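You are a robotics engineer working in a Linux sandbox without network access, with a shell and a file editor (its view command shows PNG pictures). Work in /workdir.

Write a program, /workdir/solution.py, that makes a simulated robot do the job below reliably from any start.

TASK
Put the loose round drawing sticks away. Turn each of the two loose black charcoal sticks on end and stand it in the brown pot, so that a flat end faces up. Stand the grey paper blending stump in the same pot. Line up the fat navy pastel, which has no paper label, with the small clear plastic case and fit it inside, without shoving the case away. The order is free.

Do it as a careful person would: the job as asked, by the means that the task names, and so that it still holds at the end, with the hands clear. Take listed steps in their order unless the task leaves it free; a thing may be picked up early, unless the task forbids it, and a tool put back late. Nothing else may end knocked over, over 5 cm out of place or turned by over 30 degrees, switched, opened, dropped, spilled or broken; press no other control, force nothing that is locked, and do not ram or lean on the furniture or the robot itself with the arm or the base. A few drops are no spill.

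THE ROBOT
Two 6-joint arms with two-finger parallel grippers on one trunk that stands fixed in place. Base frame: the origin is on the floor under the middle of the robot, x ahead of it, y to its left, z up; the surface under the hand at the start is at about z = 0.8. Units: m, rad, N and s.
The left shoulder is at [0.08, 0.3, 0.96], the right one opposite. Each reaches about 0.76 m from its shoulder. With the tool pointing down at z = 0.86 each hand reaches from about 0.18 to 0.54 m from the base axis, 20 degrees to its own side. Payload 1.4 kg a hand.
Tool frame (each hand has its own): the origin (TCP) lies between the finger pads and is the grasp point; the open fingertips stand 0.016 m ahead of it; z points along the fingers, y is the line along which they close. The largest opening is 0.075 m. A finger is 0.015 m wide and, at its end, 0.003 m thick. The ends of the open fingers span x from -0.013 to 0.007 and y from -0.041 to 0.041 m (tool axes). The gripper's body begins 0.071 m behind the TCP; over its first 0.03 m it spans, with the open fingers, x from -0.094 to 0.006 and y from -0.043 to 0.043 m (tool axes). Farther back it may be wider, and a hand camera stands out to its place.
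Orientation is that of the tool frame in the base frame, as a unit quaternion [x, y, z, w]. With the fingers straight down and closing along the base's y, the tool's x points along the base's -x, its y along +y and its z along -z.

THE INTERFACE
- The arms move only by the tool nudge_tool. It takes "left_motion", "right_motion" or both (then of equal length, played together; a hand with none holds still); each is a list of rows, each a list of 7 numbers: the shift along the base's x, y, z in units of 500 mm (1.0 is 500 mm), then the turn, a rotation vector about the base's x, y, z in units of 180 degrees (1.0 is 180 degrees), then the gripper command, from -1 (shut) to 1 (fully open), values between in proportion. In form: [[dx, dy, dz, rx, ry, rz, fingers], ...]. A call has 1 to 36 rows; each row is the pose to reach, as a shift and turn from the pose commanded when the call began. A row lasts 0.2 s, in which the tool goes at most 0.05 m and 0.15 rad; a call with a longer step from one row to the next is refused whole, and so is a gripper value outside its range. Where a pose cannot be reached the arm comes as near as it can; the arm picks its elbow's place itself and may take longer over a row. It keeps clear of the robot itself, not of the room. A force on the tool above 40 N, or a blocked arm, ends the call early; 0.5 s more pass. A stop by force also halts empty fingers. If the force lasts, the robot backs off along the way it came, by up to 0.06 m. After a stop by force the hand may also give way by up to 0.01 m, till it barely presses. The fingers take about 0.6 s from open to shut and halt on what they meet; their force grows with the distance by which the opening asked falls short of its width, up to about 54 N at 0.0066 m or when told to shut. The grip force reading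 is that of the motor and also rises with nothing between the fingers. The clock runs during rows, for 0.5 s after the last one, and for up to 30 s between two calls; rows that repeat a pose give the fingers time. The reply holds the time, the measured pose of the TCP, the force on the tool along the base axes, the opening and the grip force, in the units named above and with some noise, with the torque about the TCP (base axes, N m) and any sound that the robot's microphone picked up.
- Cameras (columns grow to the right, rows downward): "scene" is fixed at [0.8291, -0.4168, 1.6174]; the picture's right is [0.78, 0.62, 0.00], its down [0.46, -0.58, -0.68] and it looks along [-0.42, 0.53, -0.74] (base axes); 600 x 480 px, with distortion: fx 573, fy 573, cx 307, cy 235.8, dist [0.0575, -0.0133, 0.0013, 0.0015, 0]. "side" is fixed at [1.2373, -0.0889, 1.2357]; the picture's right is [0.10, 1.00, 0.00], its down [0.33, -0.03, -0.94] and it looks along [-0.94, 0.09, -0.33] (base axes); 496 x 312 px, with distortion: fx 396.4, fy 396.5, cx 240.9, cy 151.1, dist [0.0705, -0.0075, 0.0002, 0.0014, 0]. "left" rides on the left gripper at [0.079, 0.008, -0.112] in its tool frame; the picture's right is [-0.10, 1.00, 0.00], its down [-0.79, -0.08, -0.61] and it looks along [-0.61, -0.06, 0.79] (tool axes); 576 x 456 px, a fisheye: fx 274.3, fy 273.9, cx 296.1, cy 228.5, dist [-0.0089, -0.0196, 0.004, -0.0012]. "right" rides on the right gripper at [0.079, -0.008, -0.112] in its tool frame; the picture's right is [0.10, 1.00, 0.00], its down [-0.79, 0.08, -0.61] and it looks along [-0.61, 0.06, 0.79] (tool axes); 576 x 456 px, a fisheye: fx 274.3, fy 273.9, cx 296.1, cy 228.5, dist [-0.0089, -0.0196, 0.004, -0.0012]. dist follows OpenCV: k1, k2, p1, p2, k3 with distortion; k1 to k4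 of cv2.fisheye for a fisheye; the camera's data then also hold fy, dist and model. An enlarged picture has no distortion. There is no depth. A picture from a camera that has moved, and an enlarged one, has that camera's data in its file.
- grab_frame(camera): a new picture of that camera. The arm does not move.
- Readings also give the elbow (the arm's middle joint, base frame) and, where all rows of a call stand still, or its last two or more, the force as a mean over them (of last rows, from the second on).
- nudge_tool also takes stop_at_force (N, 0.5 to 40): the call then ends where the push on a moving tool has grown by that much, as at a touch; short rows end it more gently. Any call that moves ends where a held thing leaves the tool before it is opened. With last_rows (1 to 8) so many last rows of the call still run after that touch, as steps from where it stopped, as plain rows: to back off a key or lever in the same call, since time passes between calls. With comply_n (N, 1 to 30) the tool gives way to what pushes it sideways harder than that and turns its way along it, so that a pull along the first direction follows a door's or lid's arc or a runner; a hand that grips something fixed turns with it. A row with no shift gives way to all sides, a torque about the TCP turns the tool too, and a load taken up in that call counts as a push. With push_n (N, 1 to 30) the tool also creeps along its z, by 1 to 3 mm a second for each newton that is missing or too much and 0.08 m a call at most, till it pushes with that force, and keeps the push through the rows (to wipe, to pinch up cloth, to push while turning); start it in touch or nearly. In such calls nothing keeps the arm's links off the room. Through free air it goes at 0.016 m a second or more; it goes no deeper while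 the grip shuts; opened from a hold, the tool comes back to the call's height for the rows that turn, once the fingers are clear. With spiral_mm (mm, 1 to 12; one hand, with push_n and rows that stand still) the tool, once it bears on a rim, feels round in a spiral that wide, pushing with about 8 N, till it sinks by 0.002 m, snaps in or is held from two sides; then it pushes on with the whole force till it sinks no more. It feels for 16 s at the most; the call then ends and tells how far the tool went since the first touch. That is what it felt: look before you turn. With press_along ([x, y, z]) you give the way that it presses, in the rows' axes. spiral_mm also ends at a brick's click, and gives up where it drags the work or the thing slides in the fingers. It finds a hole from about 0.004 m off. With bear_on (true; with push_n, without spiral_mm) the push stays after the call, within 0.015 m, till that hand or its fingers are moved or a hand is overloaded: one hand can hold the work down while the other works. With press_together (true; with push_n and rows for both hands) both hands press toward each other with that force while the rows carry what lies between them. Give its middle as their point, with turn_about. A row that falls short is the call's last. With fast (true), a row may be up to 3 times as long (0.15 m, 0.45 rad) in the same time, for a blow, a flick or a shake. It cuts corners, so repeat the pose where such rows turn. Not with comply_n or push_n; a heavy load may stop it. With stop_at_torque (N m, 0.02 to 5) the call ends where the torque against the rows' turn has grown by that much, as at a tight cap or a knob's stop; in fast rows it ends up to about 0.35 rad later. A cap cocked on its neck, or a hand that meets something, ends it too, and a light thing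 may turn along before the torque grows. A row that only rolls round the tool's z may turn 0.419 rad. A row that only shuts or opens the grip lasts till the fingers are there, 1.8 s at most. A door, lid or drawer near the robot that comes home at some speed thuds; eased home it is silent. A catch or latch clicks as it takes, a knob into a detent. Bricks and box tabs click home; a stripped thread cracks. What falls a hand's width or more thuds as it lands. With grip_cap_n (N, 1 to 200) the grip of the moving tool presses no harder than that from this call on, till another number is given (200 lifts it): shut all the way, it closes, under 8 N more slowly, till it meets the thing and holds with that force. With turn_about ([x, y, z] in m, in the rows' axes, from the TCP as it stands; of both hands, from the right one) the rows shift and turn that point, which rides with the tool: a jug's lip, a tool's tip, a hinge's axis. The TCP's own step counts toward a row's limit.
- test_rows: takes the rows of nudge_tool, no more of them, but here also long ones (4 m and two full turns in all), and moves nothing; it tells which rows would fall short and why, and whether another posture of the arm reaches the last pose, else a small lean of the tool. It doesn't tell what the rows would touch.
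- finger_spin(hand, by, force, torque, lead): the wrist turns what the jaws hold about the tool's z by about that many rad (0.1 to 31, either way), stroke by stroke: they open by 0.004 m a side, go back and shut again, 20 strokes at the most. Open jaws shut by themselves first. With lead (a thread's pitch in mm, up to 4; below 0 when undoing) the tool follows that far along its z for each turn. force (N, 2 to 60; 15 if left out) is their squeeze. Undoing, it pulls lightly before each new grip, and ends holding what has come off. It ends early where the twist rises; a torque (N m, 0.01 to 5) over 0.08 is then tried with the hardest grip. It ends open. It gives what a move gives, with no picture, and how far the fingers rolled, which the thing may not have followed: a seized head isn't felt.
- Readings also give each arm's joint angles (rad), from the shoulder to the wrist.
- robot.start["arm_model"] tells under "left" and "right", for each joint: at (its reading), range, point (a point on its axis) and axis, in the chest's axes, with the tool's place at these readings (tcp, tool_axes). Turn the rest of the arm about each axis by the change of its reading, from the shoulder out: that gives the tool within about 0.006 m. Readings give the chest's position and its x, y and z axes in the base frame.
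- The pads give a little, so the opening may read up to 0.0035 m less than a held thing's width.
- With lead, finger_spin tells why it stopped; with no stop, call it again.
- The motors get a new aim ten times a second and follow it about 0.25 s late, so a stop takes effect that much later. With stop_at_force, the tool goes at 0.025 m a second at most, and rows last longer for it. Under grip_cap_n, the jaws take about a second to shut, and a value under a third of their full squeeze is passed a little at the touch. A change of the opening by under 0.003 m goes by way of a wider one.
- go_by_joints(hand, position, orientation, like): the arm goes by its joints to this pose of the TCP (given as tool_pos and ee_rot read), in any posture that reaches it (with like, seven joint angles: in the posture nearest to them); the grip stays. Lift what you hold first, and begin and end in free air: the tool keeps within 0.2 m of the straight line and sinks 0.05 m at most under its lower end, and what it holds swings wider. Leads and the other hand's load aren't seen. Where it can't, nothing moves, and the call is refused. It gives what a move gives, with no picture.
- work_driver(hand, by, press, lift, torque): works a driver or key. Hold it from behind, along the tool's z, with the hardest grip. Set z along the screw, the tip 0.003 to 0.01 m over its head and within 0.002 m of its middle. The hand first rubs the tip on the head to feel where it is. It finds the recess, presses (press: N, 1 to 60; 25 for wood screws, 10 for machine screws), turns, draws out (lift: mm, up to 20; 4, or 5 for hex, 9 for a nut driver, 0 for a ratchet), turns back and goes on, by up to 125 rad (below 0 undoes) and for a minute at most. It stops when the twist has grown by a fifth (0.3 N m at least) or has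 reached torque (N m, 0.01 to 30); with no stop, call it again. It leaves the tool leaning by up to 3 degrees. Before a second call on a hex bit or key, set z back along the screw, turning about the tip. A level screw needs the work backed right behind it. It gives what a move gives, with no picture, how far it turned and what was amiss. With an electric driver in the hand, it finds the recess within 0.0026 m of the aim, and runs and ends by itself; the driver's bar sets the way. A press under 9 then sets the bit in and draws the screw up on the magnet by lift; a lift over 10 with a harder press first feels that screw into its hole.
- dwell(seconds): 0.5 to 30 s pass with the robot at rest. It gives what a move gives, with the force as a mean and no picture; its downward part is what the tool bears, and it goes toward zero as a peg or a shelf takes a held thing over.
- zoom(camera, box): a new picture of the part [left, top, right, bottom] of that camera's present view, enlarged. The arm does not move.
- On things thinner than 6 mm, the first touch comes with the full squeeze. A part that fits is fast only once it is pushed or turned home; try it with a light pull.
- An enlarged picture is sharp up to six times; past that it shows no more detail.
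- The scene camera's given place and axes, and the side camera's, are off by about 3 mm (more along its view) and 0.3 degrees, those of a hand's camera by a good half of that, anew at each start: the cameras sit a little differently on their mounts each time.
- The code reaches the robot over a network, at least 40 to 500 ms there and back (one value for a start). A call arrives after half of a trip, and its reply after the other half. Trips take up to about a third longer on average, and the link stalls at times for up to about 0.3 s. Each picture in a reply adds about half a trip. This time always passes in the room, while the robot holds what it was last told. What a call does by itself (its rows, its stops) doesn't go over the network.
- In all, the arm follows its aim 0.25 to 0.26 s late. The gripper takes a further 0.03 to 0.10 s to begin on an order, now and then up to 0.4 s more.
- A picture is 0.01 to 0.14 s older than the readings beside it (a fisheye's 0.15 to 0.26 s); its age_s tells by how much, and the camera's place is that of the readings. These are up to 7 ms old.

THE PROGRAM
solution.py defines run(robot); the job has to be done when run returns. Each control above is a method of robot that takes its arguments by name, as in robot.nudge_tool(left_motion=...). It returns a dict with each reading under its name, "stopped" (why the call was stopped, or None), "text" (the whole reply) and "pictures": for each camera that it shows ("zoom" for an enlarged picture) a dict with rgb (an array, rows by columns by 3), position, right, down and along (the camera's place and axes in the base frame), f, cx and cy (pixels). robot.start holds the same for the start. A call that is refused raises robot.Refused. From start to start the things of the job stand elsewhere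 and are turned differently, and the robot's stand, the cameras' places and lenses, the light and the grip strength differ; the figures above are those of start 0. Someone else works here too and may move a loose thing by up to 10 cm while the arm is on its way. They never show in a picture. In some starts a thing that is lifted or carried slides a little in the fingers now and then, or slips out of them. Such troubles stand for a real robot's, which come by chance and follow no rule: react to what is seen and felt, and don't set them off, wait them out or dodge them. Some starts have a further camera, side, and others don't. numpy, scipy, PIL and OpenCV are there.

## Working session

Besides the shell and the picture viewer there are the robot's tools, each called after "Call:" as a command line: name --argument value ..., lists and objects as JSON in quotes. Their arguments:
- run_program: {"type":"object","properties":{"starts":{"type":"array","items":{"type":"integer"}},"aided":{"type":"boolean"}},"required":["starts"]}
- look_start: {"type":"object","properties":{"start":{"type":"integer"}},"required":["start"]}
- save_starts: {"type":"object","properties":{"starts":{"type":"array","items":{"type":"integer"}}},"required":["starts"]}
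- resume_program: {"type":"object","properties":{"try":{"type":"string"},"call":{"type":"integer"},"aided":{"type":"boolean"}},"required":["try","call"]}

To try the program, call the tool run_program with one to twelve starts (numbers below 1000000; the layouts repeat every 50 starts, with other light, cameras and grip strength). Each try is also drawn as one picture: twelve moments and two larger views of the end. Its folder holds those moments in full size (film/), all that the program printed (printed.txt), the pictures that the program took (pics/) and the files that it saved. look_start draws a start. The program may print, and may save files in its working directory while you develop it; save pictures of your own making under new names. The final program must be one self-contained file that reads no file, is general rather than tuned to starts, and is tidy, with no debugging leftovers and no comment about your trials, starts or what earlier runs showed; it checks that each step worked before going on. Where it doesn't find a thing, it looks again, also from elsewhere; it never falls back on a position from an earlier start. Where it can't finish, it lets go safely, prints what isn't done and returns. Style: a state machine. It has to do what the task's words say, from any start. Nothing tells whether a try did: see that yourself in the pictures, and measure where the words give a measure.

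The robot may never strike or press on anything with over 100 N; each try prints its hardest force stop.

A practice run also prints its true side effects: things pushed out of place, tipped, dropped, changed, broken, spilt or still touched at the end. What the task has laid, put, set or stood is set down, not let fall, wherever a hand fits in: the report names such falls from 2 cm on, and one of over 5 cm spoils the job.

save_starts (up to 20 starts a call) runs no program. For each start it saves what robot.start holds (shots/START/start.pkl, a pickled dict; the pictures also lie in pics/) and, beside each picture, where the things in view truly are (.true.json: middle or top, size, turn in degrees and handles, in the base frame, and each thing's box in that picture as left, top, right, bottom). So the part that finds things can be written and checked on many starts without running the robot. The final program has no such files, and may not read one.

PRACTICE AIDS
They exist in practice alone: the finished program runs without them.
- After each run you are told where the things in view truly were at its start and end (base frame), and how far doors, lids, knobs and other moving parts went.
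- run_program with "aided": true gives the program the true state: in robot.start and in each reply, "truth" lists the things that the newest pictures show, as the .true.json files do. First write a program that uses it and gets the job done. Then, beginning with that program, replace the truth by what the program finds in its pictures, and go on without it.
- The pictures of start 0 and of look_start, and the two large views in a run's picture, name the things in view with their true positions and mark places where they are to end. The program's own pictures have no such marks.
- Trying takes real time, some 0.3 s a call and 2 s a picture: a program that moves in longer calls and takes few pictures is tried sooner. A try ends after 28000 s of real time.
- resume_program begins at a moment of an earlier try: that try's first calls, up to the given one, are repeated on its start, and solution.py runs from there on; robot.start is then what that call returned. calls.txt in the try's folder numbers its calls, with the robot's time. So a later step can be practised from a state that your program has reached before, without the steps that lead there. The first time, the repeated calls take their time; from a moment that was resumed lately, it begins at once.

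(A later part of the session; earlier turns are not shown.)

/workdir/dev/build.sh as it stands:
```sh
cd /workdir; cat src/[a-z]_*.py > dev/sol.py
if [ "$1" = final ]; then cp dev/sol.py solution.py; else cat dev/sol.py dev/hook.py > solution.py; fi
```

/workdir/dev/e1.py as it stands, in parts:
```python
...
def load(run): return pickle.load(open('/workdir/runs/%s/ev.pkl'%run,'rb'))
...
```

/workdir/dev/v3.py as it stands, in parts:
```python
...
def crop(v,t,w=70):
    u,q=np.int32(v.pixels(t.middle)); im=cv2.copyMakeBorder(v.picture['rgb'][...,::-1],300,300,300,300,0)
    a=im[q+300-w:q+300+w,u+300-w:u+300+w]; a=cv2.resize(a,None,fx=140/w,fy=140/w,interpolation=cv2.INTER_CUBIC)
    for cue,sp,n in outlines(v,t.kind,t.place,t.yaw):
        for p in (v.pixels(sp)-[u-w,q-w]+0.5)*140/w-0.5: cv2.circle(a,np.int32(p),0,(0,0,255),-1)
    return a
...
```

Call:
run_program --starts '[1202,1209,1214,1217,1223,1228,1231,1236,1240,1243,1247,1249]'

```text
start 1202: the program ran to its end; ended at 389 s after 208 calls; force stops 0; side effects: none; picture: runs/082_start1202/film.png
truly, at the start (base frame, m): charcoal stick middle [0.549, 0.082, 0.805], turned 31.0 degrees; brush water pot middle [0.738, 0.137, 0.842], turned 85.0 degrees; charcoal stick middle [0.378, 0.161, 0.805], turned -5.0 degrees; paper blending stump middle [0.485, 0.003, 0.807], turned 175.0 degrees; fat pastel middle [0.32, -0.112, 0.811], turned -29.0 degrees; clear case top [0.478, -0.12, 0.804], turned 89.0 degrees; clear pastel case middle [0.478, -0.12, 0.813], turned 89.0 degrees; blue working pastel middle [0.644, 0.299, 0.812], turned -7.0 degrees; green working pastel middle [0.644, 0.227, 0.812], turned -7.0 degrees; pastel dish middle [0.65, 0.28, 0.807], turned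 -94.0 degrees; yellow working pastel middle [0.656, 0.263, 0.812], turned -1.0 degrees; red working pastel middle [0.656, 0.335, 0.812], turned -1.0 degrees; square pastel middle [0.61, -0.454, 0.815], turned -90.0 degrees; square pastel middle [0.63, -0.454, 0.815], turned -89.0 degrees; square pastel middle [0.61, -0.501, 0.815], turned -90.0 degrees; square pastel middle [0.65, -0.453, 0.815], turned -90.0 degrees
truly, at the end (base frame, m): charcoal stick middle [0.754, 0.154, 0.866], turned -124.0 degrees; brush water pot middle [0.738, 0.137, 0.842], turned 85.0 degrees; charcoal stick middle [0.72, 0.133, 0.862], turned 158.0 degrees; paper blending stump middle [0.721, 0.153, 0.874], turned -36.0 degrees; fat pastel middle [0.475, -0.124, 0.815], turned -89.0 degrees; clear case top [0.477, -0.12, 0.804], turned 91.0 degrees; square pastel middle [0.61, -0.454, 0.815], turned -90.0 degrees; square pastel middle [0.61, -0.501, 0.815], turned -90.0 degrees; square pastel middle [0.61, -0.548, 0.815], turned -89.0 degrees; square pastel middle [0.63, -0.454, 0.815], turned -89.0 degrees; square pastel middle [0.63, -0.5, 0.815], turned -90.0 degrees; square pastel middle [0.61, -0.594, 0.815], turned -90.0 degrees; square pastel middle [0.63, -0.548, 0.814], turned -90.0 degrees; clear pastel case middle [0.477, -0.12, 0.813], turned 91.0 degrees; square pastel middle [0.65, -0.453, 0.815], turned -90.0 degrees
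Everything is put away.

start 1209: the program ran to its end; ended at 348 s after 174 calls; force stops 0; side effects: none; picture: runs/082_start1209/film.png
truly, at the start (base frame, m): charcoal stick middle [0.493, 0.051, 0.805], turned -59.0 degrees; brush water pot middle [0.593, 0.026, 0.842], turned -4.0 degrees; charcoal stick middle [0.441, 0.229, 0.805], turned 121.0 degrees; paper blending stump middle [0.303, 0.22, 0.807], turned 40.0 degrees; fat pastel middle [0.359, -0.161, 0.811], turned -10.0 degrees; clear case top [0.4, 0.005, 0.804], turned -97.0 degrees; square pastel middle [0.56, -0.404, 0.815], turned -90.0 degrees; green working pastel middle [0.594, 0.277, 0.812], turned -7.0 degrees; blue working pastel middle [0.594, 0.349, 0.812], turned -7.0 degrees; square pastel middle [0.58, -0.404, 0.815], turned -89.0 degrees; yellow working pastel middle [0.606, 0.313, 0.812], turned -1.0 degrees; pastel dish middle [0.6, 0.33, 0.807], turned -94.0 degrees; square pastel middle [0.56, -0.451, 0.815], turned -90.0 degrees; red working pastel middle [0.606, 0.385, 0.812], turned -1.0 degrees; square pastel middle [0.58, -0.45, 0.815], turned -90.0 degrees; square pastel middle [0.56, -0.498, 0.815], turned -89.0 degrees
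truly, at the end (base frame, m): charcoal stick middle [0.604, 0.028, 0.866], turned -13.0 degrees; brush water pot middle [0.593, 0.026, 0.842], turned -4.0 degrees; charcoal stick middle [0.612, 0.033, 0.862], turned -33.0 degrees; paper blending stump middle [0.604, 0.016, 0.867], turned -15.0 degrees; fat pastel middle [0.397, 0.001, 0.815], turned -96.0 degrees; clear case top [0.399, 0.004, 0.804], turned -96.0 degrees; square pastel middle [0.56, -0.498, 0.815], turned -89.0 degrees; square pastel middle [0.56, -0.451, 0.815], turned -90.0 degrees; square pastel middle [0.56, -0.544, 0.815], turned -90.0 degrees; square pastel middle [0.56, -0.404, 0.815], turned -90.0 degrees; square pastel middle [0.56, -0.592, 0.815], turned -90.0 degrees; square pastel middle [0.58, -0.45, 0.815], turned -90.0 degrees; square pastel middle [0.58, -0.498, 0.814], turned -90.0 degrees; square pastel middle [0.58, -0.545, 0.814], turned -90.0 degrees; square pastel middle [0.58, -0.404, 0.815], turned -89.0 degrees; square pastel middle [0.58, -0.592, 0.815], turned -90.0 degrees
Everything is put away.

start 1214: the program ran to its end; ended at 400 s after 190 calls; force stops 0; side effects: none; picture: runs/082_start1214/film.png
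truly, at the start (base frame, m): charcoal stick middle [0.597, 0.037, 0.805], turned -58.0 degrees; brush water pot middle [0.735, -0.016, 0.842], turned 10.0 degrees; charcoal stick middle [0.517, -0.016, 0.805], turned -77.0 degrees; paper blending stump middle [0.383, -0.033, 0.807], turned -103.0 degrees; fat pastel middle [0.466, -0.137, 0.811], turned -8.0 degrees; clear case top [0.452, -0.248, 0.804], turned -32.0 degrees; clear pastel case middle [0.452, -0.248, 0.813], turned -32.0 degrees; blue working pastel middle [0.694, 0.249, 0.812], turned -7.0 degrees; red working pastel middle [0.706, 0.285, 0.812], turned -1.0 degrees; pastel dish middle [0.7, 0.23, 0.807], turned -94.0 degrees; yellow working pastel middle [0.706, 0.213, 0.812], turned -1.0 degrees; green working pastel middle [0.694, 0.177, 0.812], turned -7.0 degrees; square pastel middle [0.66, -0.504, 0.815], turned -90.0 degrees; square pastel middle [0.68, -0.504, 0.815], turned -89.0 degrees; sanguine pastel pencil middle [0.74, 0.42, 0.804], turned -2.0 degrees; square pastel middle [0.66, -0.551, 0.815], turned -90.0 degrees
truly, at the end (base frame, m): charcoal stick middle [0.741, -0.012, 0.866], turned 176.0 degrees; brush water pot middle [0.735, -0.016, 0.842], turned 10.0 degrees; charcoal stick middle [0.736, 0.009, 0.866], turned 75.0 degrees; paper blending stump middle [0.753, -0.032, 0.874], turned 140.0 degrees; fat pastel middle [0.45, -0.248, 0.815], turned -33.0 degrees; clear case top [0.452, -0.248, 0.804], turned -33.0 degrees; clear pastel case middle [0.452, -0.248, 0.813], turned -33.0 degrees
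Everything is put away.

start 1217: the program ran to its end; ended at 323 s after 136 calls; force stops 0; side effects: none; picture: runs/082_start1217/film.png
truly, at the start (base frame, m): charcoal stick middle [0.503, 0.033, 0.805], turned -58.0 degrees; brush water pot middle [0.762, 0.044, 0.842], turned -7.0 degrees; charcoal stick middle [0.404, -0.025, 0.805], turned 54.0 degrees; paper blending stump middle [0.336, 0.155, 0.807], turned -114.0 degrees; fat pastel middle [0.299, -0.052, 0.811], turned 85.0 degrees; clear case top [0.377, -0.187, 0.804], turned -120.0 degrees; clear pastel case middle [0.377, -0.187, 0.813], turned -120.0 degrees; blue working pastel middle [0.594, 0.249, 0.812], turned -7.0 degrees; red working pastel middle [0.606, 0.285, 0.812], turned -1.0 degrees; pastel dish middle [0.6, 0.23, 0.807], turned -94.0 degrees; yellow working pastel middle [0.606, 0.213, 0.812], turned -1.0 degrees; green working pastel middle [0.594, 0.177, 0.812], turned -7.0 degrees; square pastel middle [0.56, -0.504, 0.815], turned -90.0 degrees; sanguine pastel pencil middle [0.64, 0.42, 0.804], turned -2.0 degrees; square pastel middle [0.58, -0.504, 0.815], turned -89.0 degrees; square pastel middle [0.6, -0.503, 0.815], turned -90.0 degrees
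truly, at the end (base frame, m): charcoal stick middle [0.746, 0.028, 0.865], turned -105.0 degrees; brush water pot middle [0.762, 0.044, 0.842], turned -7.0 degrees; charcoal stick middle [0.759, 0.062, 0.861], turned 149.0 degrees; paper blending stump middle [0.767, 0.051, 0.875], turned 67.0 degrees; fat pastel middle [0.372, -0.192, 0.815], turned 61.0 degrees; clear case top [0.376, -0.187, 0.804], turned -120.0 degrees; clear pastel case middle [0.376, -0.187, 0.813], turned -120.0 degrees; square pastel middle [0.56, -0.504, 0.815], turned -90.0 degrees; square pastel middle [0.56, -0.551, 0.815], turned -90.0 degrees; square pastel middle [0.58, -0.504, 0.815], turned -89.0 degrees; square pastel middle [0.56, -0.598, 0.815], turned -89.0 degrees; square pastel middle [0.58, -0.55, 0.815], turned -90.0 degrees; square pastel middle [0.56, -0.644, 0.815], turned -90.0 degrees; square pastel middle [0.58, -0.598, 0.814], turned -90.0 degrees; square pastel middle [0.6, -0.503, 0.815], turned -90.0 degrees; square pastel middle [0.6, -0.55, 0.815], turned -90.0 degrees
Everything is put away.

start 1223: the program ran to its end; ended at 353 s after 183 calls; force stops 0; side effects: none; picture: runs/082_start1223/film.png
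truly, at the start (base frame, m): charcoal stick middle [0.529, 0.087, 0.805], turned -157.0 degrees; brush water pot middle [0.798, 0.099, 0.842], turned 79.0 degrees; charcoal stick middle [0.48, 0.197, 0.805], turned -61.0 degrees; paper blending stump middle [0.339, 0.282, 0.807], turned 57.0 degrees; fat pastel middle [0.341, -0.03, 0.811], turned 112.0 degrees; clear case top [0.522, -0.124, 0.804], turned 121.0 degrees; clear pastel case middle [0.522, -0.124, 0.813], turned 121.0 degrees; square pastel middle [0.61, -0.404, 0.815], turned -90.0 degrees; green working pastel middle [0.644, 0.277, 0.812], turned -7.0 degrees; blue working pastel middle [0.644, 0.349, 0.812], turned -7.0 degrees; square pastel middle [0.63, -0.404, 0.815], turned -89.0 degrees; pastel dish middle [0.65, 0.33, 0.807], turned -94.0 degrees; yellow working pastel middle [0.656, 0.313, 0.812], turned -1.0 degrees; square pastel middle [0.61, -0.451, 0.815], turned -90.0 degrees; red working pastel middle [0.656, 0.385, 0.812], turned -1.0 degrees; square pastel middle [0.65, -0.403, 0.815], turned -90.0 degrees
truly, at the end (base frame, m): charcoal stick middle [0.807, 0.108, 0.866], turned 4.0 degrees; brush water pot middle [0.798, 0.099, 0.842], turned 79.0 degrees; charcoal stick middle [0.804, 0.118, 0.862], turned -160.0 degrees; paper blending stump middle [0.784, 0.09, 0.868], turned -137.0 degrees; fat pastel middle [0.52, -0.125, 0.815], turned 120.0 degrees; clear case top [0.521, -0.124, 0.804], turned 120.0 degrees; square pastel middle [0.61, -0.451, 0.815], turned -90.0 degrees; square pastel middle [0.61, -0.498, 0.815], turned -89.0 degrees; square pastel middle [0.61, -0.404, 0.815], turned -90.0 degrees; square pastel middle [0.63, -0.45, 0.815], turned -90.0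 degrees; square pastel middle [0.63, -0.498, 0.814], turned -90.0 degrees; square pastel middle [0.63, -0.404, 0.815], turned -89.0 degrees
Everything is put away.

start 1228: the program ran to its end; ended at 276 s after 152 calls; force stops 0; side effects: none; picture: runs/082_start1228/film.png
truly, at the start (base frame, m): charcoal stick middle [0.486, 0.129, 0.805], turned 96.0 degrees; brush water pot middle [0.702, 0.031, 0.842], turned 9.0 degrees; charcoal stick middle [0.454, -0.03, 0.805], turned -83.0 degrees; paper blending stump middle [0.388, 0.075, 0.807], turned -85.0 degrees; fat pastel middle [0.34, -0.09, 0.811], turned 18.0 degrees; clear case top [0.412, -0.182, 0.804], turned 98.0 degrees; clear pastel case middle [0.412, -0.182, 0.813], turned 98.0 degrees; blue working pastel middle [0.594, 0.299, 0.812], turned -7.0 degrees; pastel dish middle [0.6, 0.28, 0.807], turned -94.0 degrees; green working pastel middle [0.594, 0.227, 0.812], turned -7.0 degrees; yellow working pastel middle [0.606, 0.263, 0.812], turned -1.0 degrees; red working pastel middle [0.606, 0.335, 0.812], turned -1.0 degrees; square pastel middle [0.56, -0.454, 0.815], turned -90.0 degrees; square pastel middle [0.58, -0.454, 0.815], turned -89.0 degrees; square pastel middle [0.6, -0.453, 0.815], turned -90.0 degrees; square pastel middle [0.56, -0.501, 0.815], turned -90.0 degrees
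truly, at the end (base frame, m): charcoal stick middle [0.7, 0.009, 0.865], turned -85.0 degrees; brush water pot middle [0.702, 0.031, 0.842], turned 9.0 degrees; charcoal stick middle [0.683, 0.046, 0.865], turned 110.0 degrees; paper blending stump middle [0.711, 0.021, 0.866], turned 123.0 degrees; fat pastel middle [0.411, -0.181, 0.815], turned 96.0 degrees; clear case top [0.41, -0.182, 0.804], turned 97.0 degrees; square pastel middle [0.56, -0.501, 0.815], turned -90.0 degrees; square pastel middle [0.56, -0.454, 0.815], turned -90.0 degrees; square pastel middle [0.56, -0.548, 0.815], turned -89.0 degrees; clear pastel case middle [0.41, -0.182, 0.813], turned 97.0 degrees; square pastel middle [0.56, -0.594, 0.815], turned -90.0 degrees; square pastel middle [0.58, -0.5, 0.815], turned -90.0 degrees; square pastel middle [0.58, -0.454, 0.815], turned -89.0 degrees; square pastel middle [0.58, -0.548, 0.814], turned -90.0 degrees; square pastel middle [0.56, -0.642, 0.815], turned -90.0 degrees; square pastel middle [0.58, -0.595, 0.814], turned -90.0 degrees
Everything is put away.

start 1231: the program ran to its end; ended at 278 s after 157 calls; force stops 0; side effects: none; picture: runs/082_start1231/film.png
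truly, at the start (base frame, m): charcoal stick middle [0.529, 0.179, 0.805], turned -98.0 degrees; brush water pot middle [0.779, 0.129, 0.842], turned 69.0 degrees; charcoal stick middle [0.358, 0.11, 0.805], turned 166.0 degrees; paper blending stump middle [0.336, 0.249, 0.807], turned 123.0 degrees; fat pastel middle [0.361, -0.089, 0.811], turned -26.0 degrees; clear case top [0.514, -0.147, 0.804], turned 60.0 degrees; clear pastel case middle [0.514, -0.147, 0.813], turned 60.0 degrees; square pastel middle [0.61, -0.404, 0.815], turned -90.0 degrees; green working pastel middle [0.644, 0.277, 0.812], turned -7.0 degrees; blue working pastel middle [0.644, 0.349, 0.812], turned -7.0 degrees; square pastel middle [0.63, -0.404, 0.815], turned -89.0 degrees; pastel dish middle [0.65, 0.33, 0.807], turned -94.0 degrees; yellow working pastel middle [0.656, 0.313, 0.812], turned -1.0 degrees; square pastel middle [0.61, -0.451, 0.815], turned -90.0 degrees; red working pastel middle [0.656, 0.385, 0.812], turned -1.0 degrees; square pastel middle [0.65, -0.403, 0.815], turned -90.0 degrees
truly, at the end (base frame, m): charcoal stick middle [0.793, 0.146, 0.864], turned -157.0 degrees; brush water pot middle [0.779, 0.129, 0.842], turned 69.0 degrees; charcoal stick middle [0.79, 0.108, 0.865], turned 132.0 degrees; paper blending stump middle [0.8, 0.131, 0.873], turned -172.0 degrees; fat pastel middle [0.512, -0.149, 0.815], turned -120.0 degrees; clear case top [0.514, -0.147, 0.804], turned 60.0 degrees; square pastel middle [0.61, -0.498, 0.815], turned -89.0 degrees; square pastel middle [0.61, -0.451, 0.815], turned -90.0 degrees; square pastel middle [0.61, -0.544, 0.815], turned -90.0 degrees; square pastel middle [0.61, -0.404, 0.815], turned -90.0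 degrees; square pastel middle [0.63, -0.498, 0.814], turned -90.0 degrees; square pastel middle [0.63, -0.45, 0.815], turned -90.0 degrees; square pastel middle [0.63, -0.545, 0.814], turned -90.0 degrees; square pastel middle [0.63, -0.404, 0.815], turned -89.0 degrees
Everything is put away.

start 1236: the program ran to its end; ended at 333 s after 161 calls; force stops 0; side effects: none; picture: runs/082_start1236/film.png
truly, at the start (base frame, m): charcoal stick middle [0.472, 0.035, 0.805], turned 95.0 degrees; brush water pot middle [0.67, -0.002, 0.842], turned -178.0 degrees; charcoal stick middle [0.392, 0.154, 0.805], turned 132.0 degrees; paper blending stump middle [0.28, 0.042, 0.807], turned 87.0 degrees; fat pastel middle [0.317, -0.118, 0.811], turned -13.0 degrees; clear case top [0.442, -0.155, 0.804], turned 95.0 degrees; clear pastel case middle [0.442, -0.155, 0.813], turned 95.0 degrees; blue working pastel middle [0.594, 0.299, 0.812], turned -7.0 degrees; pastel dish middle [0.6, 0.28, 0.807], turned -94.0 degrees; green working pastel middle [0.594, 0.227, 0.812], turned -7.0 degrees; red working pastel middle [0.606, 0.335, 0.812], turned -1.0 degrees; yellow working pastel middle [0.606, 0.263, 0.812], turned -1.0 degrees; square pastel middle [0.56, -0.454, 0.815], turned -90.0 degrees; square pastel middle [0.58, -0.454, 0.815], turned -89.0 degrees; square pastel middle [0.6, -0.453, 0.815], turned -90.0 degrees; square pastel middle [0.56, -0.501, 0.815], turned -90.0 degrees
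truly, at the end (base frame, m): charcoal stick middle [0.675, 0.02, 0.865], turned -91.0 degrees; brush water pot middle [0.67, -0.002, 0.842], turned -178.0 degrees; charcoal stick middle [0.686, 0.012, 0.863], turned -89.0 degrees; paper blending stump middle [0.684, -0.02, 0.874], turned -51.0 degrees; fat pastel middle [0.442, -0.16, 0.815], turned -87.0 degrees; clear case top [0.443, -0.153, 0.804], turned 93.0 degrees; square pastel middle [0.56, -0.454, 0.815], turned -90.0 degrees; square pastel middle [0.56, -0.501, 0.815], turned -90.0 degrees; square pastel middle [0.56, -0.548, 0.815], turned -89.0 degrees; square pastel middle [0.58, -0.454, 0.815], turned -89.0 degrees; square pastel middle [0.58, -0.5, 0.815], turned -90.0 degrees; square pastel middle [0.56, -0.594, 0.815], turned -90.0 degrees; square pastel middle [0.58, -0.548, 0.814], turned -90.0 degrees; square pastel middle [0.6, -0.453, 0.815], turned -90.0 degrees; clear pastel case middle [0.443, -0.153, 0.813], turned 93.0 degrees; square pastel middle [0.6, -0.5, 0.815], turned -90.0 degrees
Everything is put away.

start 1240: the program ran to its end; ended at 303 s after 160 calls; force stops 0; side effects: none; picture: runs/082_start1240/film.png
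truly, at the start (base frame, m): charcoal stick middle [0.54, 0.156, 0.805], turned 93.0 degrees; brush water pot middle [0.785, 0.153, 0.842], turned -88.0 degrees; charcoal stick middle [0.429, 0.03, 0.805], turned -173.0 degrees; paper blending stump middle [0.335, 0.209, 0.807], turned 60.0 degrees; fat pastel middle [0.361, -0.094, 0.811], turned 17.0 degrees; clear case top [0.489, -0.223, 0.804], turned 22.0 degrees; clear pastel case middle [0.489, -0.223, 0.813], turned 22.0 degrees; blue working pastel middle [0.644, 0.299, 0.812], turned -7.0 degrees; square pastel middle [0.61, -0.454, 0.815], turned -90.0 degrees; green working pastel middle [0.644, 0.227, 0.812], turned -7.0 degrees; pastel dish middle [0.65, 0.28, 0.807], turned -94.0 degrees; yellow working pastel middle [0.656, 0.263, 0.812], turned -1.0 degrees; red working pastel middle [0.656, 0.335, 0.812], turned -1.0 degrees; square pastel middle [0.63, -0.454, 0.815], turned -89.0 degrees; square pastel middle [0.61, -0.501, 0.815], turned -90.0 degrees; square pastel middle [0.65, -0.453, 0.815], turned -90.0 degrees
truly, at the end (base frame, m): charcoal stick middle [0.793, 0.173, 0.864], turned 55.0 degrees; brush water pot middle [0.785, 0.153, 0.842], turned -88.0 degrees; charcoal stick middle [0.764, 0.155, 0.866], turned 153.0 degrees; paper blending stump middle [0.772, 0.133, 0.875], turned -111.0 degrees; fat pastel middle [0.488, -0.222, 0.815], turned 22.0 degrees; clear case top [0.489, -0.223, 0.804], turned 22.0 degrees; clear pastel case middle [0.489, -0.223, 0.813], turned 22.0 degrees; square pastel middle [0.61, -0.454, 0.815], turned -90.0 degrees; square pastel middle [0.61, -0.501, 0.815], turned -90.0 degrees; square pastel middle [0.61, -0.548, 0.815], turned -89.0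 degrees; square pastel middle [0.63, -0.454, 0.815], turned -89.0 degrees; square pastel middle [0.63, -0.5, 0.815], turned -90.0 degrees; square pastel middle [0.61, -0.594, 0.815], turned -90.0 degrees; square pastel middle [0.63, -0.548, 0.814], turned -90.0 degrees; square pastel middle [0.65, -0.453, 0.815], turned -90.0 degrees; square pastel middle [0.63, -0.595, 0.814], turned -90.0 degrees
Everything is put away.

start 1243: the program ran to its end; ended at 376 s after 196 calls; force stops 0; side effects: none; picture: runs/082_start1243/film.png
truly, at the start (base frame, m): charcoal stick middle [0.521, 0.06, 0.805], turned 62.0 degrees; brush water pot middle [0.781, -0.079, 0.842], turned -147.0 degrees; charcoal stick middle [0.445, 0.052, 0.805], turned -69.0 degrees; paper blending stump middle [0.431, 0.187, 0.807], turned 13.0 degrees; fat pastel middle [0.408, -0.07, 0.811], turned -96.0 degrees; clear case top [0.438, -0.22, 0.804], turned -121.0 degrees; clear pastel case middle [0.438, -0.22, 0.813], turned -121.0 degrees; blue working pastel middle [0.644, 0.249, 0.812], turned -7.0 degrees; red working pastel middle [0.656, 0.285, 0.812], turned -1.0 degrees; pastel dish middle [0.65, 0.23, 0.807], turned -94.0 degrees; yellow working pastel middle [0.656, 0.213, 0.812], turned -1.0 degrees; green working pastel middle [0.644, 0.177, 0.812], turned -7.0 degrees; square pastel middle [0.61, -0.504, 0.815], turned -90.0 degrees; square pastel middle [0.63, -0.504, 0.815], turned -89.0 degrees; sanguine pastel pencil middle [0.69, 0.42, 0.804], turned -2.0 degrees; square pastel middle [0.65, -0.503, 0.815], turned -90.0 degrees
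truly, at the end (base frame, m): charcoal stick middle [0.801, -0.087, 0.864], turned -163.0 degrees; brush water pot middle [0.781, -0.079, 0.842], turned -147.0 degrees; charcoal stick middle [0.766, -0.062, 0.865], turned 137.0 degrees; paper blending stump middle [0.788, -0.068, 0.866], turned 57.0 degrees; fat pastel middle [0.43, -0.217, 0.815], turned -121.0 degrees; clear case top [0.428, -0.217, 0.804], turned -121.0 degrees; clear pastel case middle [0.428, -0.217, 0.813], turned -121.0 degrees; square pastel middle [0.61, -0.504, 0.815], turned -90.0 degrees; square pastel middle [0.61, -0.551, 0.815], turned -90.0 degrees; square pastel middle [0.63, -0.504, 0.815], turned -89.0 degrees; square pastel middle [0.63, -0.55, 0.815], turned -90.0 degrees
Everything is put away.

start 1247: the program ran to its end; ended at 285 s after 167 calls; force stops 0; side effects: none; picture: runs/082_start1247/film.png
truly, at the start (base frame, m): charcoal stick middle [0.5, 0.11, 0.805], turned -90.0 degrees; brush water pot middle [0.61, 0.011, 0.842], turned -125.0 degrees; charcoal stick middle [0.445, -0.01, 0.805], turned 163.0 degrees; paper blending stump middle [0.349, -0.003, 0.807], turned 78.0 degrees; fat pastel middle [0.284, 0.064, 0.811], turned -161.0 degrees; clear case top [0.357, -0.152, 0.804], turned -74.0 degrees; clear pastel case middle [0.357, -0.152, 0.813], turned -74.0 degrees; blue working pastel middle [0.594, 0.299, 0.812], turned -7.0 degrees; pastel dish middle [0.6, 0.28, 0.807], turned -94.0 degrees; green working pastel middle [0.594, 0.227, 0.812], turned -7.0 degrees; red working pastel middle [0.606, 0.335, 0.812], turned -1.0 degrees; yellow working pastel middle [0.606, 0.263, 0.812], turned -1.0 degrees; square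 pastel middle [0.56, -0.454, 0.815], turned -90.0 degrees; square pastel middle [0.58, -0.454, 0.815], turned -89.0 degrees; square pastel middle [0.6, -0.453, 0.815], turned -90.0 degrees; square pastel middle [0.56, -0.501, 0.815], turned -90.0 degrees
truly, at the end (base frame, m): charcoal stick middle [0.613, -0.008, 0.863], turned 119.0 degrees; brush water pot middle [0.61, 0.011, 0.842], turned -125.0 degrees; charcoal stick middle [0.624, -0.008, 0.865], turned -52.0 degrees; paper blending stump middle [0.631, 0.002, 0.873], turned -43.0 degrees; fat pastel middle [0.358, -0.148, 0.815], turned 105.0 degrees; clear case top [0.357, -0.147, 0.804], turned -74.0 degrees; square pastel middle [0.56, -0.454, 0.815], turned -90.0 degrees; square pastel middle [0.56, -0.501, 0.815], turned -90.0 degrees; clear pastel case middle [0.357, -0.147, 0.813], turned -74.0 degrees; square pastel middle [0.56, -0.548, 0.815], turned -89.0 degrees; square pastel middle [0.58, -0.454, 0.815], turned -89.0 degrees; square pastel middle [0.58, -0.5, 0.815], turned -90.0 degrees; square pastel middle [0.56, -0.594, 0.815], turned -90.0 degrees; square pastel middle [0.58, -0.548, 0.814], turned -90.0 degrees; square pastel middle [0.6, -0.453, 0.815], turned -90.0 degrees; square pastel middle [0.6, -0.5, 0.815], turned -90.0 degrees
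Everything is put away.

start 1249: the program ran to its end; ended at 310 s after 178 calls; force stops 0; side effects: none; picture: runs/082_start1249/film.png
truly, at the start (base frame, m): charcoal stick middle [0.55, 0.16, 0.805], turned -90.0 degrees; brush water pot middle [0.655, 0.179, 0.842], turned 5.0 degrees; charcoal stick middle [0.48, 0.135, 0.805], turned -106.0 degrees; paper blending stump middle [0.373, 0.081, 0.807], turned -134.0 degrees; fat pastel middle [0.504, -0.001, 0.811], turned 111.0 degrees; clear case top [0.373, -0.093, 0.804], turned -4.0 degrees; clear pastel case middle [0.373, -0.093, 0.813], turned -4.0 degrees; square pastel middle [0.61, -0.404, 0.815], turned -90.0 degrees; green working pastel middle [0.644, 0.277, 0.812], turned -7.0 degrees; blue working pastel middle [0.644, 0.349, 0.812], turned -7.0 degrees; pastel dish middle [0.65, 0.33, 0.807], turned -94.0 degrees; yellow working pastel middle [0.656, 0.313, 0.812], turned -1.0 degrees; square pastel middle [0.61, -0.451, 0.815], turned -90.0 degrees; red working pastel middle [0.656, 0.385, 0.812], turned -1.0 degrees; square pastel middle [0.63, -0.45, 0.815], turned -90.0 degrees; square pastel middle [0.61, -0.498, 0.815], turned -89.0 degrees
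truly, at the end (base frame, m): charcoal stick middle [0.653, 0.158, 0.864], turned 103.0 degrees; brush water pot middle [0.655, 0.179, 0.842], turned 5.0 degrees; charcoal stick middle [0.674, 0.192, 0.865], turned -163.0 degrees; paper blending stump middle [0.669, 0.16, 0.874], turned -68.0 degrees; fat pastel middle [0.372, -0.094, 0.815], turned 177.0 degrees; clear case top [0.374, -0.093, 0.804], turned -4.0 degrees; square pastel middle [0.61, -0.451, 0.815], turned -90.0 degrees; square pastel middle [0.61, -0.498, 0.815], turned -89.0 degrees; square pastel middle [0.61, -0.404, 0.815], turned -90.0 degrees; square pastel middle [0.61, -0.544, 0.815], turned -90.0 degrees; clear pastel case middle [0.374, -0.093, 0.813], turned -4.0 degrees; square pastel middle [0.63, -0.45, 0.815], turned -90.0 degrees; square pastel middle [0.61, -0.592, 0.815], turned -90.0 degrees; square pastel middle [0.63, -0.498, 0.814], turned -90.0 degrees; square pastel middle [0.63, -0.404, 0.815], turned -89.0 degrees; square pastel middle [0.63, -0.545, 0.814], turned -90.0 degrees
Everything is put away.
```

```bash
cd /workdir && ls runs/082_start1243/film runs/082_start1243/pics | tr '\n' ' ' | cut -c1-2500; python3 - <<'E'
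from PIL import Image, ImageDraw
import glob
ds=sorted(glob.glob('/workdir/runs/082_*'))
W,H=450,300
m=Image.new('RGB',(W*4,H*3))
for i,d in enumerate(ds):
    f=sorted(glob.glob(d+'/film/*.png'))[-1]
    im=Image.open(f).convert('RGB'); s=im.size[0]/600
    c=im.crop((int(90*s),int(220*s),int(540*s),int(480*s))).resize((W,260),Image.LANCZOS)
    m.paste(c,((i%4)*W,(i//4)*H+20)); ImageDraw.Draw(m).text(((i%4)*W+4,(i//4)*H+4),d[-9:]+' '+f.split('/')[-1],fill='white')
m.save('/workdir/dev/m1.png')
E
```

```text
runs/082_start1243/film: 00_0s.png 01_24s.png 02_55s.png 03_75s.png 04_99s.png 05_124s.png 06_150s.png 07_199s.png 08_239s.png 09_269s.png 10_327s.png 11_376s.png  runs/082_start1243/pics: 000_left.json 000_left.png 000_right.json 000_right.png 000_scene.json 000_scene.png 000_side.json 000_side.png 007_scene.json 007_scene.png 008_zoom.json 008_zoom.png 009_zoom.json 009_zoom.png 010_zoom.json 010_zoom.png 013_right.json 013_right.png 016_right.json 016_right.png 022_right.json 022_right.png 023_right.json 023_right.png 027_right.json 027_right.png 046_scene.json 046_scene.png 047_zoom.json 047_zoom.png 048_zoom.json 048_zoom.png 049_zoom.json 049_zoom.png 050_zoom.json 050_zoom.png 051_zoom.json 051_zoom.png 054_right.json 054_right.png 056_right.json 056_right.png 060_right.json 060_right.png 065_right.json 065_right.png 069_right.json 069_right.png 074_right.json 074_right.png 078_right.json 078_right.png 083_right.json 083_right.png 086_right.json 086_right.png 099_right.json 099_right.png 103_scene.json 103_scene.png 104_zoom.json 104_zoom.png 105_zoom.json 105_zoom.png 106_zoom.json 106_zoom.png 110_left.json 110_left.png 111_left.json 111_left.png 114_left.json 114_left.png 115_left.json 115_left.png 133_scene.json 133_scene.png 134_zoom.json 134_zoom.png 135_zoom.json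 135_zoom.png 136_zoom.json 136_zoom.png 139_right.json 139_right.png 142_right.json 142_right.png 150_right.json 150_right.png 153_right.json 153_right.png 172_scene.json 172_scene.png 173_zoom.json 173_zoom.png 174_zoom.json 174_zoom.png 175_zoom.json 175_zoom.png 176_zoom.json 176_zoom.png 178_left.json 178_left.png 182_left.json 182_left.png 194_scene.json 194_scene.png 195_zoom.json 195_zoom.png 196_zoom.json 196_zoom.png 197_zoom.json 197_zoom.png 198_zoom.json 198_zoom.png 200_right.json 200_right.png 203_right.json 203_right.png 208_right.json 208_right.png 211_right.json 211_right.png 227_scene.json 227_scene.png 228_zoom.json 228_zoom.png 229_zoom.json 229_zoom.png 230_zoom.json 230_zoom.png 
```

View /workdir/dev/m1.png

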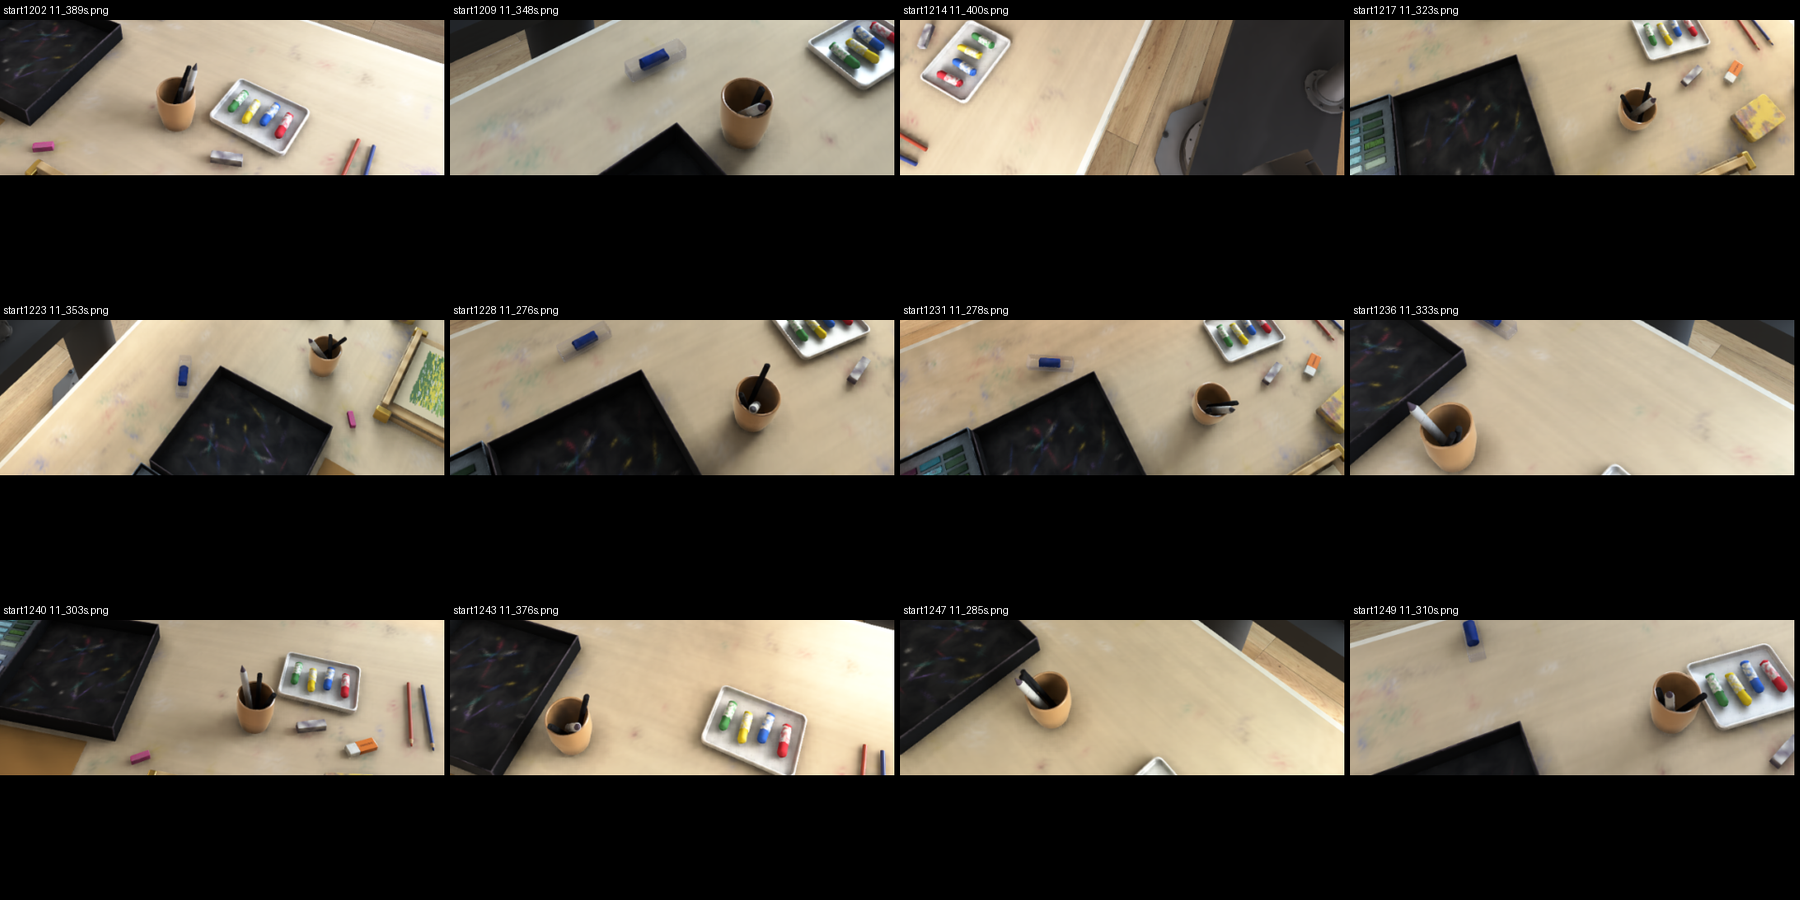

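View /workdir/runs/082_start1243/film.png

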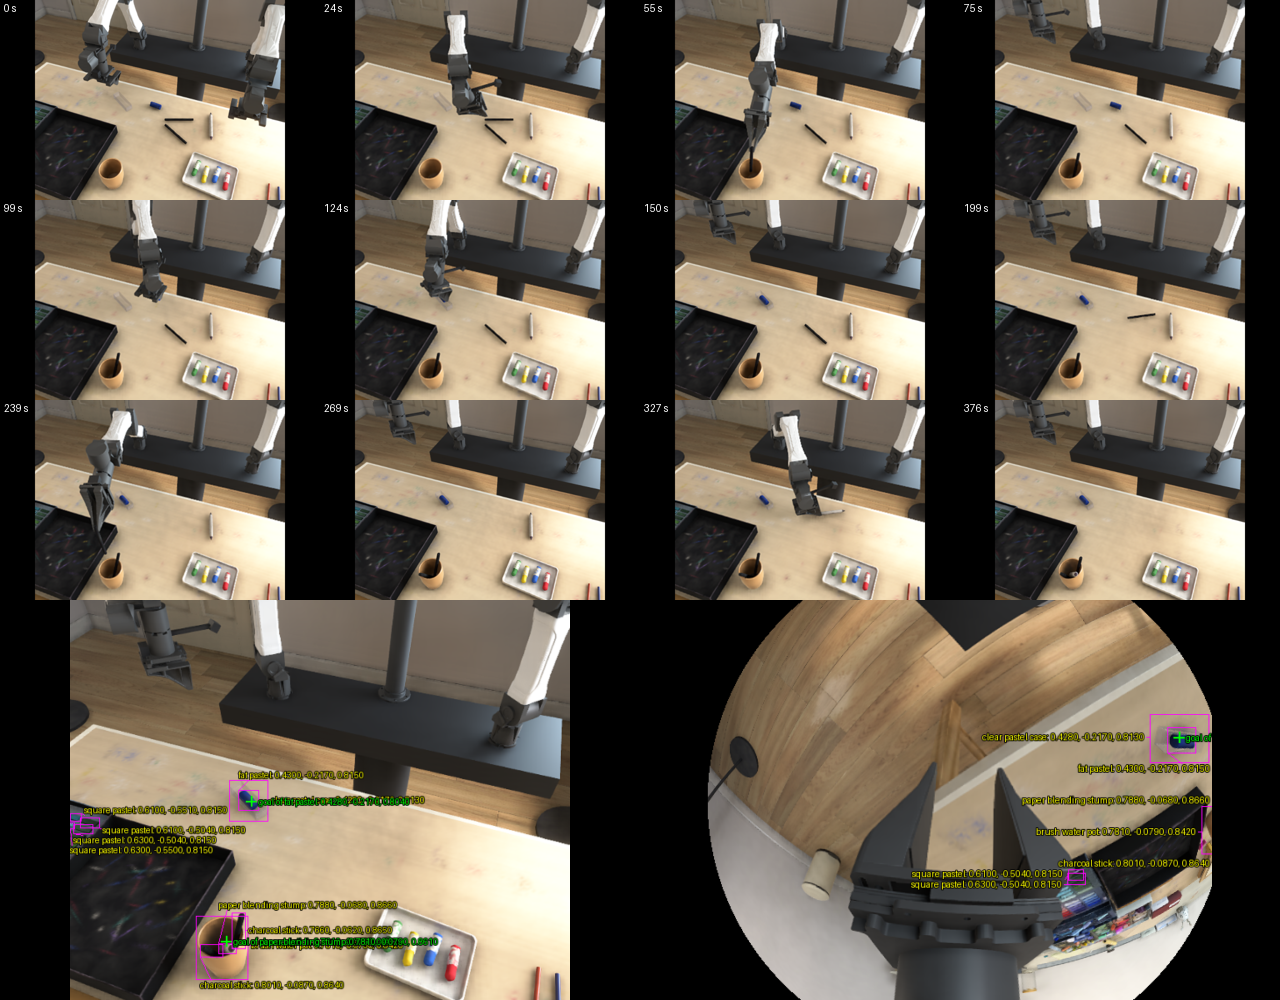

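```bash
cd /workdir && python3 - <<'E'
from PIL import Image, ImageDraw
import json, numpy as np
d='/workdir/runs/082_start1243/pics/'
fs=['060','065','069','074','078','083','086','099']
m=Image.new('RGB',(400*4,340*2))
for i,f in enumerate(fs):
    im=Image.open(d+f+'_right.png').convert('RGB')
    j=json.load(open(d+f+'_right.json'))
    print(f,np.round(np.array(j['position'])*1000,1),np.round(j['along'],3),np.round(j['right'],3))
    c=im.crop((196,130,396,300)).resize((400,340),Image.LANCZOS)
    m.paste(c,((i%4)*400,(i//4)*340)); ImageDraw.Draw(m).text(((i%4)*400+4,(i//4)*340+4),f,fill='red')
m.save('/workdir/dev/m2.png')
E
sed -n 50,95p runs/082_start1243/calls.txt | tr '\n' ';'
```

```text
060 [323.5 -72.4 935.7] [ 0.61  -0.005 -0.792] [ 0.005  1.    -0.003]
065 [ 346.3 -175.3  973.6] [ 0.691 -0.334 -0.641] [ 0.434  0.901 -0.002]
069 [ 341.9 -173.   940.4] [ 0.672 -0.364 -0.644] [ 0.464  0.886 -0.017]
074 [ 342.9 -170.6  936. ] [ 0.673 -0.362 -0.645] [ 0.459  0.888 -0.02 ]
078 [ 339.1 -171.2  934.8] [ 0.674 -0.362 -0.644] [ 0.459  0.888 -0.019]
083 [ 338.7 -169.2  932.7] [ 0.668 -0.366 -0.648] [ 0.467  0.884 -0.018]
086 [ 337.3 -168.4  935.3] [ 0.672 -0.366 -0.645] [ 0.465  0.885 -0.017]
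099 [ 333.2 -167.8  976. ] [ 0.662 -0.363 -0.656] [ 0.453  0.891 -0.036]
50 99.1 s nudge_tool;51 102.8 s nudge_tool;52 102.9 s grab_frame;53 105.4 s nudge_tool;54 107.4 s nudge_tool;55 107.4 s grab_frame;56 109.7 s nudge_tool;57 111.7 s nudge_tool;58 113.6 s nudge_tool;59 113.7 s grab_frame;60 116.0 s nudge_tool;61 118.0 s nudge_tool;62 118.0 s grab_frame;63 120.5 s nudge_tool;64 122.5 s nudge_tool;65 124.3 s nudge_tool;66 124.3 s grab_frame;67 126.8 s nudge_tool;68 128.6 s nudge_tool;69 128.7 s grab_frame;70 131.0 s nudge_tool;71 133.0 s nudge_tool;72 134.8 s nudge_tool;73 136.1 s nudge_tool;74 137.1 s nudge_tool;75 138.0 s nudge_tool;76 139.0 s nudge_tool;77 140.4 s nudge_tool;78 141.3 s nudge_tool;79 143.3 s nudge_tool;80 143.3 s grab_frame;81 148.9 s nudge_tool;82 149.7 s go_by_joints;83 149.8 s grab_frame;84 150.3 s zoom;85 151.8 s zoom;86 153.1 s zoom;87 162.2 s nudge_tool;88 166.0 s nudge_tool;89 166.1 s grab_frame;90 166.2 s grab_frame;91 169.6 s nudge_tool;92 170.6 s nudge_tool;93 170.7 s grab_frame;94 170.8 s grab_frame;95 172.2 s nudge_tool;
```

View /workdir/dev/m2.png

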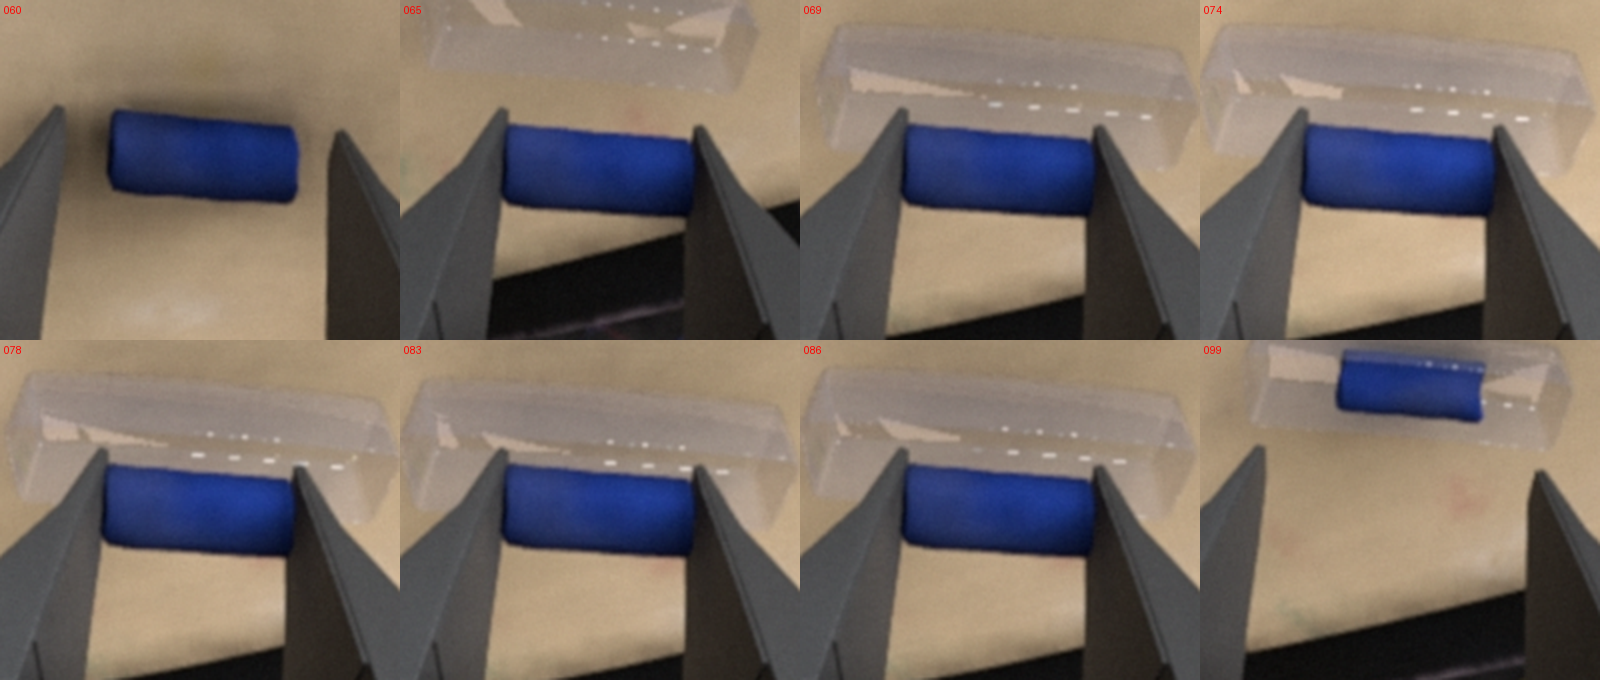

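```bash
cd /workdir && sh dev/build.sh && grep -n "CASE_DEPTH =\|^CASE =\|^PASTEL =\|PASTEL_PINCH =" -A1 solution.py && grep -h "GAUGE" runs/081_*/log.txt | cut -c1-70 | paste - - | head -40
```

```text
141:PASTEL = Kind("navy pastel", 0.051, 0.023, 0.023,
142-              (Part(rod([(-0.0252, 0.009), (-0.024, 0.0107), (0.024, 0.0107), (0.0252, 0.009)]),
--
145:CASE = Kind("clear case", 0.112, 0.032, 0.027,
146-            (Part(box(0.1106, 0.031, 0.025, 0.003) + 0.001 * UP, (-1, 20, 0), (0.45, 0.3), 96),),
--
798:CASE_DEPTH = CASE.height - FLOOR
799-GRIP_OFFSET = {CHARCOAL: 0.047, STUMP: 0.042, PASTEL: 0.0}  # from the middle, away from the foot
--
801:PASTEL_PINCH = (-0.003, 0.0, 0.014)  # shallow, so that the fingertips fit into the case too
802-ROLLS = np.arange(-18, 19, 3) * DEGREE
  GAUGE -1.3,4.6,54.3 true -4,7,58 ct0	  GAUGE -1.2,1.4,34.6 true -1,1,35 ct0
  GAUGE 1.3,-0.3,22.9 true 0,-1,23 ct0	  GAUGE -13.2,-3.0,64.8 true -12,-1,68 ct0
  GAUGE 3.7,2.7,32.1 true 4,4,33 ct0	  GAUGE 2.1,1.1,21.7 true 2,2,23 ct0
  GAUGE -2.6,1.2,55.2 true 1,2,57 ct0	  GAUGE 1.9,1.3,32.4 true 3,-1,32 ct0
  GAUGE 0.9,0.5,22.9 true 1,-1,22 ct0	  GAUGE -5.8,-0.9,55.4 true -4,-1,59 ct0
  GAUGE 1.0,-0.1,28.7 true 3,1,31 ct0	  GAUGE 0.8,-1.7,23.1 true 2,1,27 ct0
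  GAUGE 2.2,-1.3,22.6 true 3,1,26 ct0	  GAUGE 0.7,2.5,27.1 true 0,1,28 ct0
  GAUGE 1.1,0.2,24.4 true 1,-0,25 ct0	  GAUGE -6.0,-5.7,62.2 true -6,-9,63 ct0
  GAUGE -0.2,-1.5,27.2 true -0,-2,29 ct0	  GAUGE 0.3,-1.7,24.0 true 0,-4,25 ct0
  GAUGE 1.6,1.8,21.9 true 1,-0,23 ct0	  GAUGE 2.5,-3.4,26.8 true 2,-5,28 ct0
  GAUGE -0.7,-0.6,21.6 true -0,-1,23 ct0	  GAUGE -16.5,9.1,30.0 true -17,7,30 ct0
  GAUGE -1.3,0.7,21.6 true -1,-1,23 ct0	  GAUGE 8.7,-2.2,30.9 true 8,-5,33 ct0
  GAUGE -2.7,-3.9,26.5 true -4,-7,28 ct0	  GAUGE -1.3,-2.1,17.9 true -2,-2,20 ct0
  GAUGE -1.8,-1.3,24.7 true -3,-2,28 ct0	  GAUGE -3.7,-3.5,25.3 true -4,-4,29 ct0
  GAUGE -2.0,-1.7,22.7 true -4,-2,26 ct0	  GAUGE -0.9,6.3,61.1 true -1,10,63 ct0
  GAUGE -0.1,3.1,31.4 true 1,3,32 ct0	  GAUGE -0.6,0.8,23.4 true -0,1,24 ct0
  GAUGE -1.0,-9.4,62.7 true 0,-8,64 ct0	  GAUGE 4.6,0.3,31.1 true 4,1,32 ct0
  GAUGE 2.4,2.6,18.1 true 3,2,19 ct0	  GAUGE 0.7,-1.7,23.8 true 1,-2,24 ct0
  GAUGE 0.3,-0.8,25.1 true 0,-1,25 ct0	  GAUGE -2.8,1.0,64.6 true -1,3,64 ct0
  GAUGE 2.6,5.3,29.0 true 1,3,27 ct0	  GAUGE 0.1,-0.7,22.2 true -0,-2,21 ct0
  GAUGE -0.2,-0.4,22.8 true 0,-1,22 ct0	  GAUGE 0.7,1.9,23.1 true 1,-0,21 ct0
  GAUGE 0.2,-1.7,20.9 true -0,-2,21 ct0	  GAUGE -17.0,-0.8,58.2 true -15,1,63 ct0
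  GAUGE 2.8,2.0,25.3 true 3,3,28 ct0	  GAUGE 1.7,0.1,23.6 true 3,1,26 ct0
  GAUGE 1.5,4.8,64.5 true 1,3,65 ct0	  GAUGE 1.7,-1.7,29.2 true 0,-2,30 ct0
  GAUGE 1.4,-2.5,26.8 true 1,-3,28 ct0	  GAUGE 1.4,0.6,26.2 true 0,0,27 ct0
  GAUGE -1.5,1.8,23.0 true -1,0,24 ct0	  GAUGE -0.3,1.6,19.3 true -1,1,20 ct0
```

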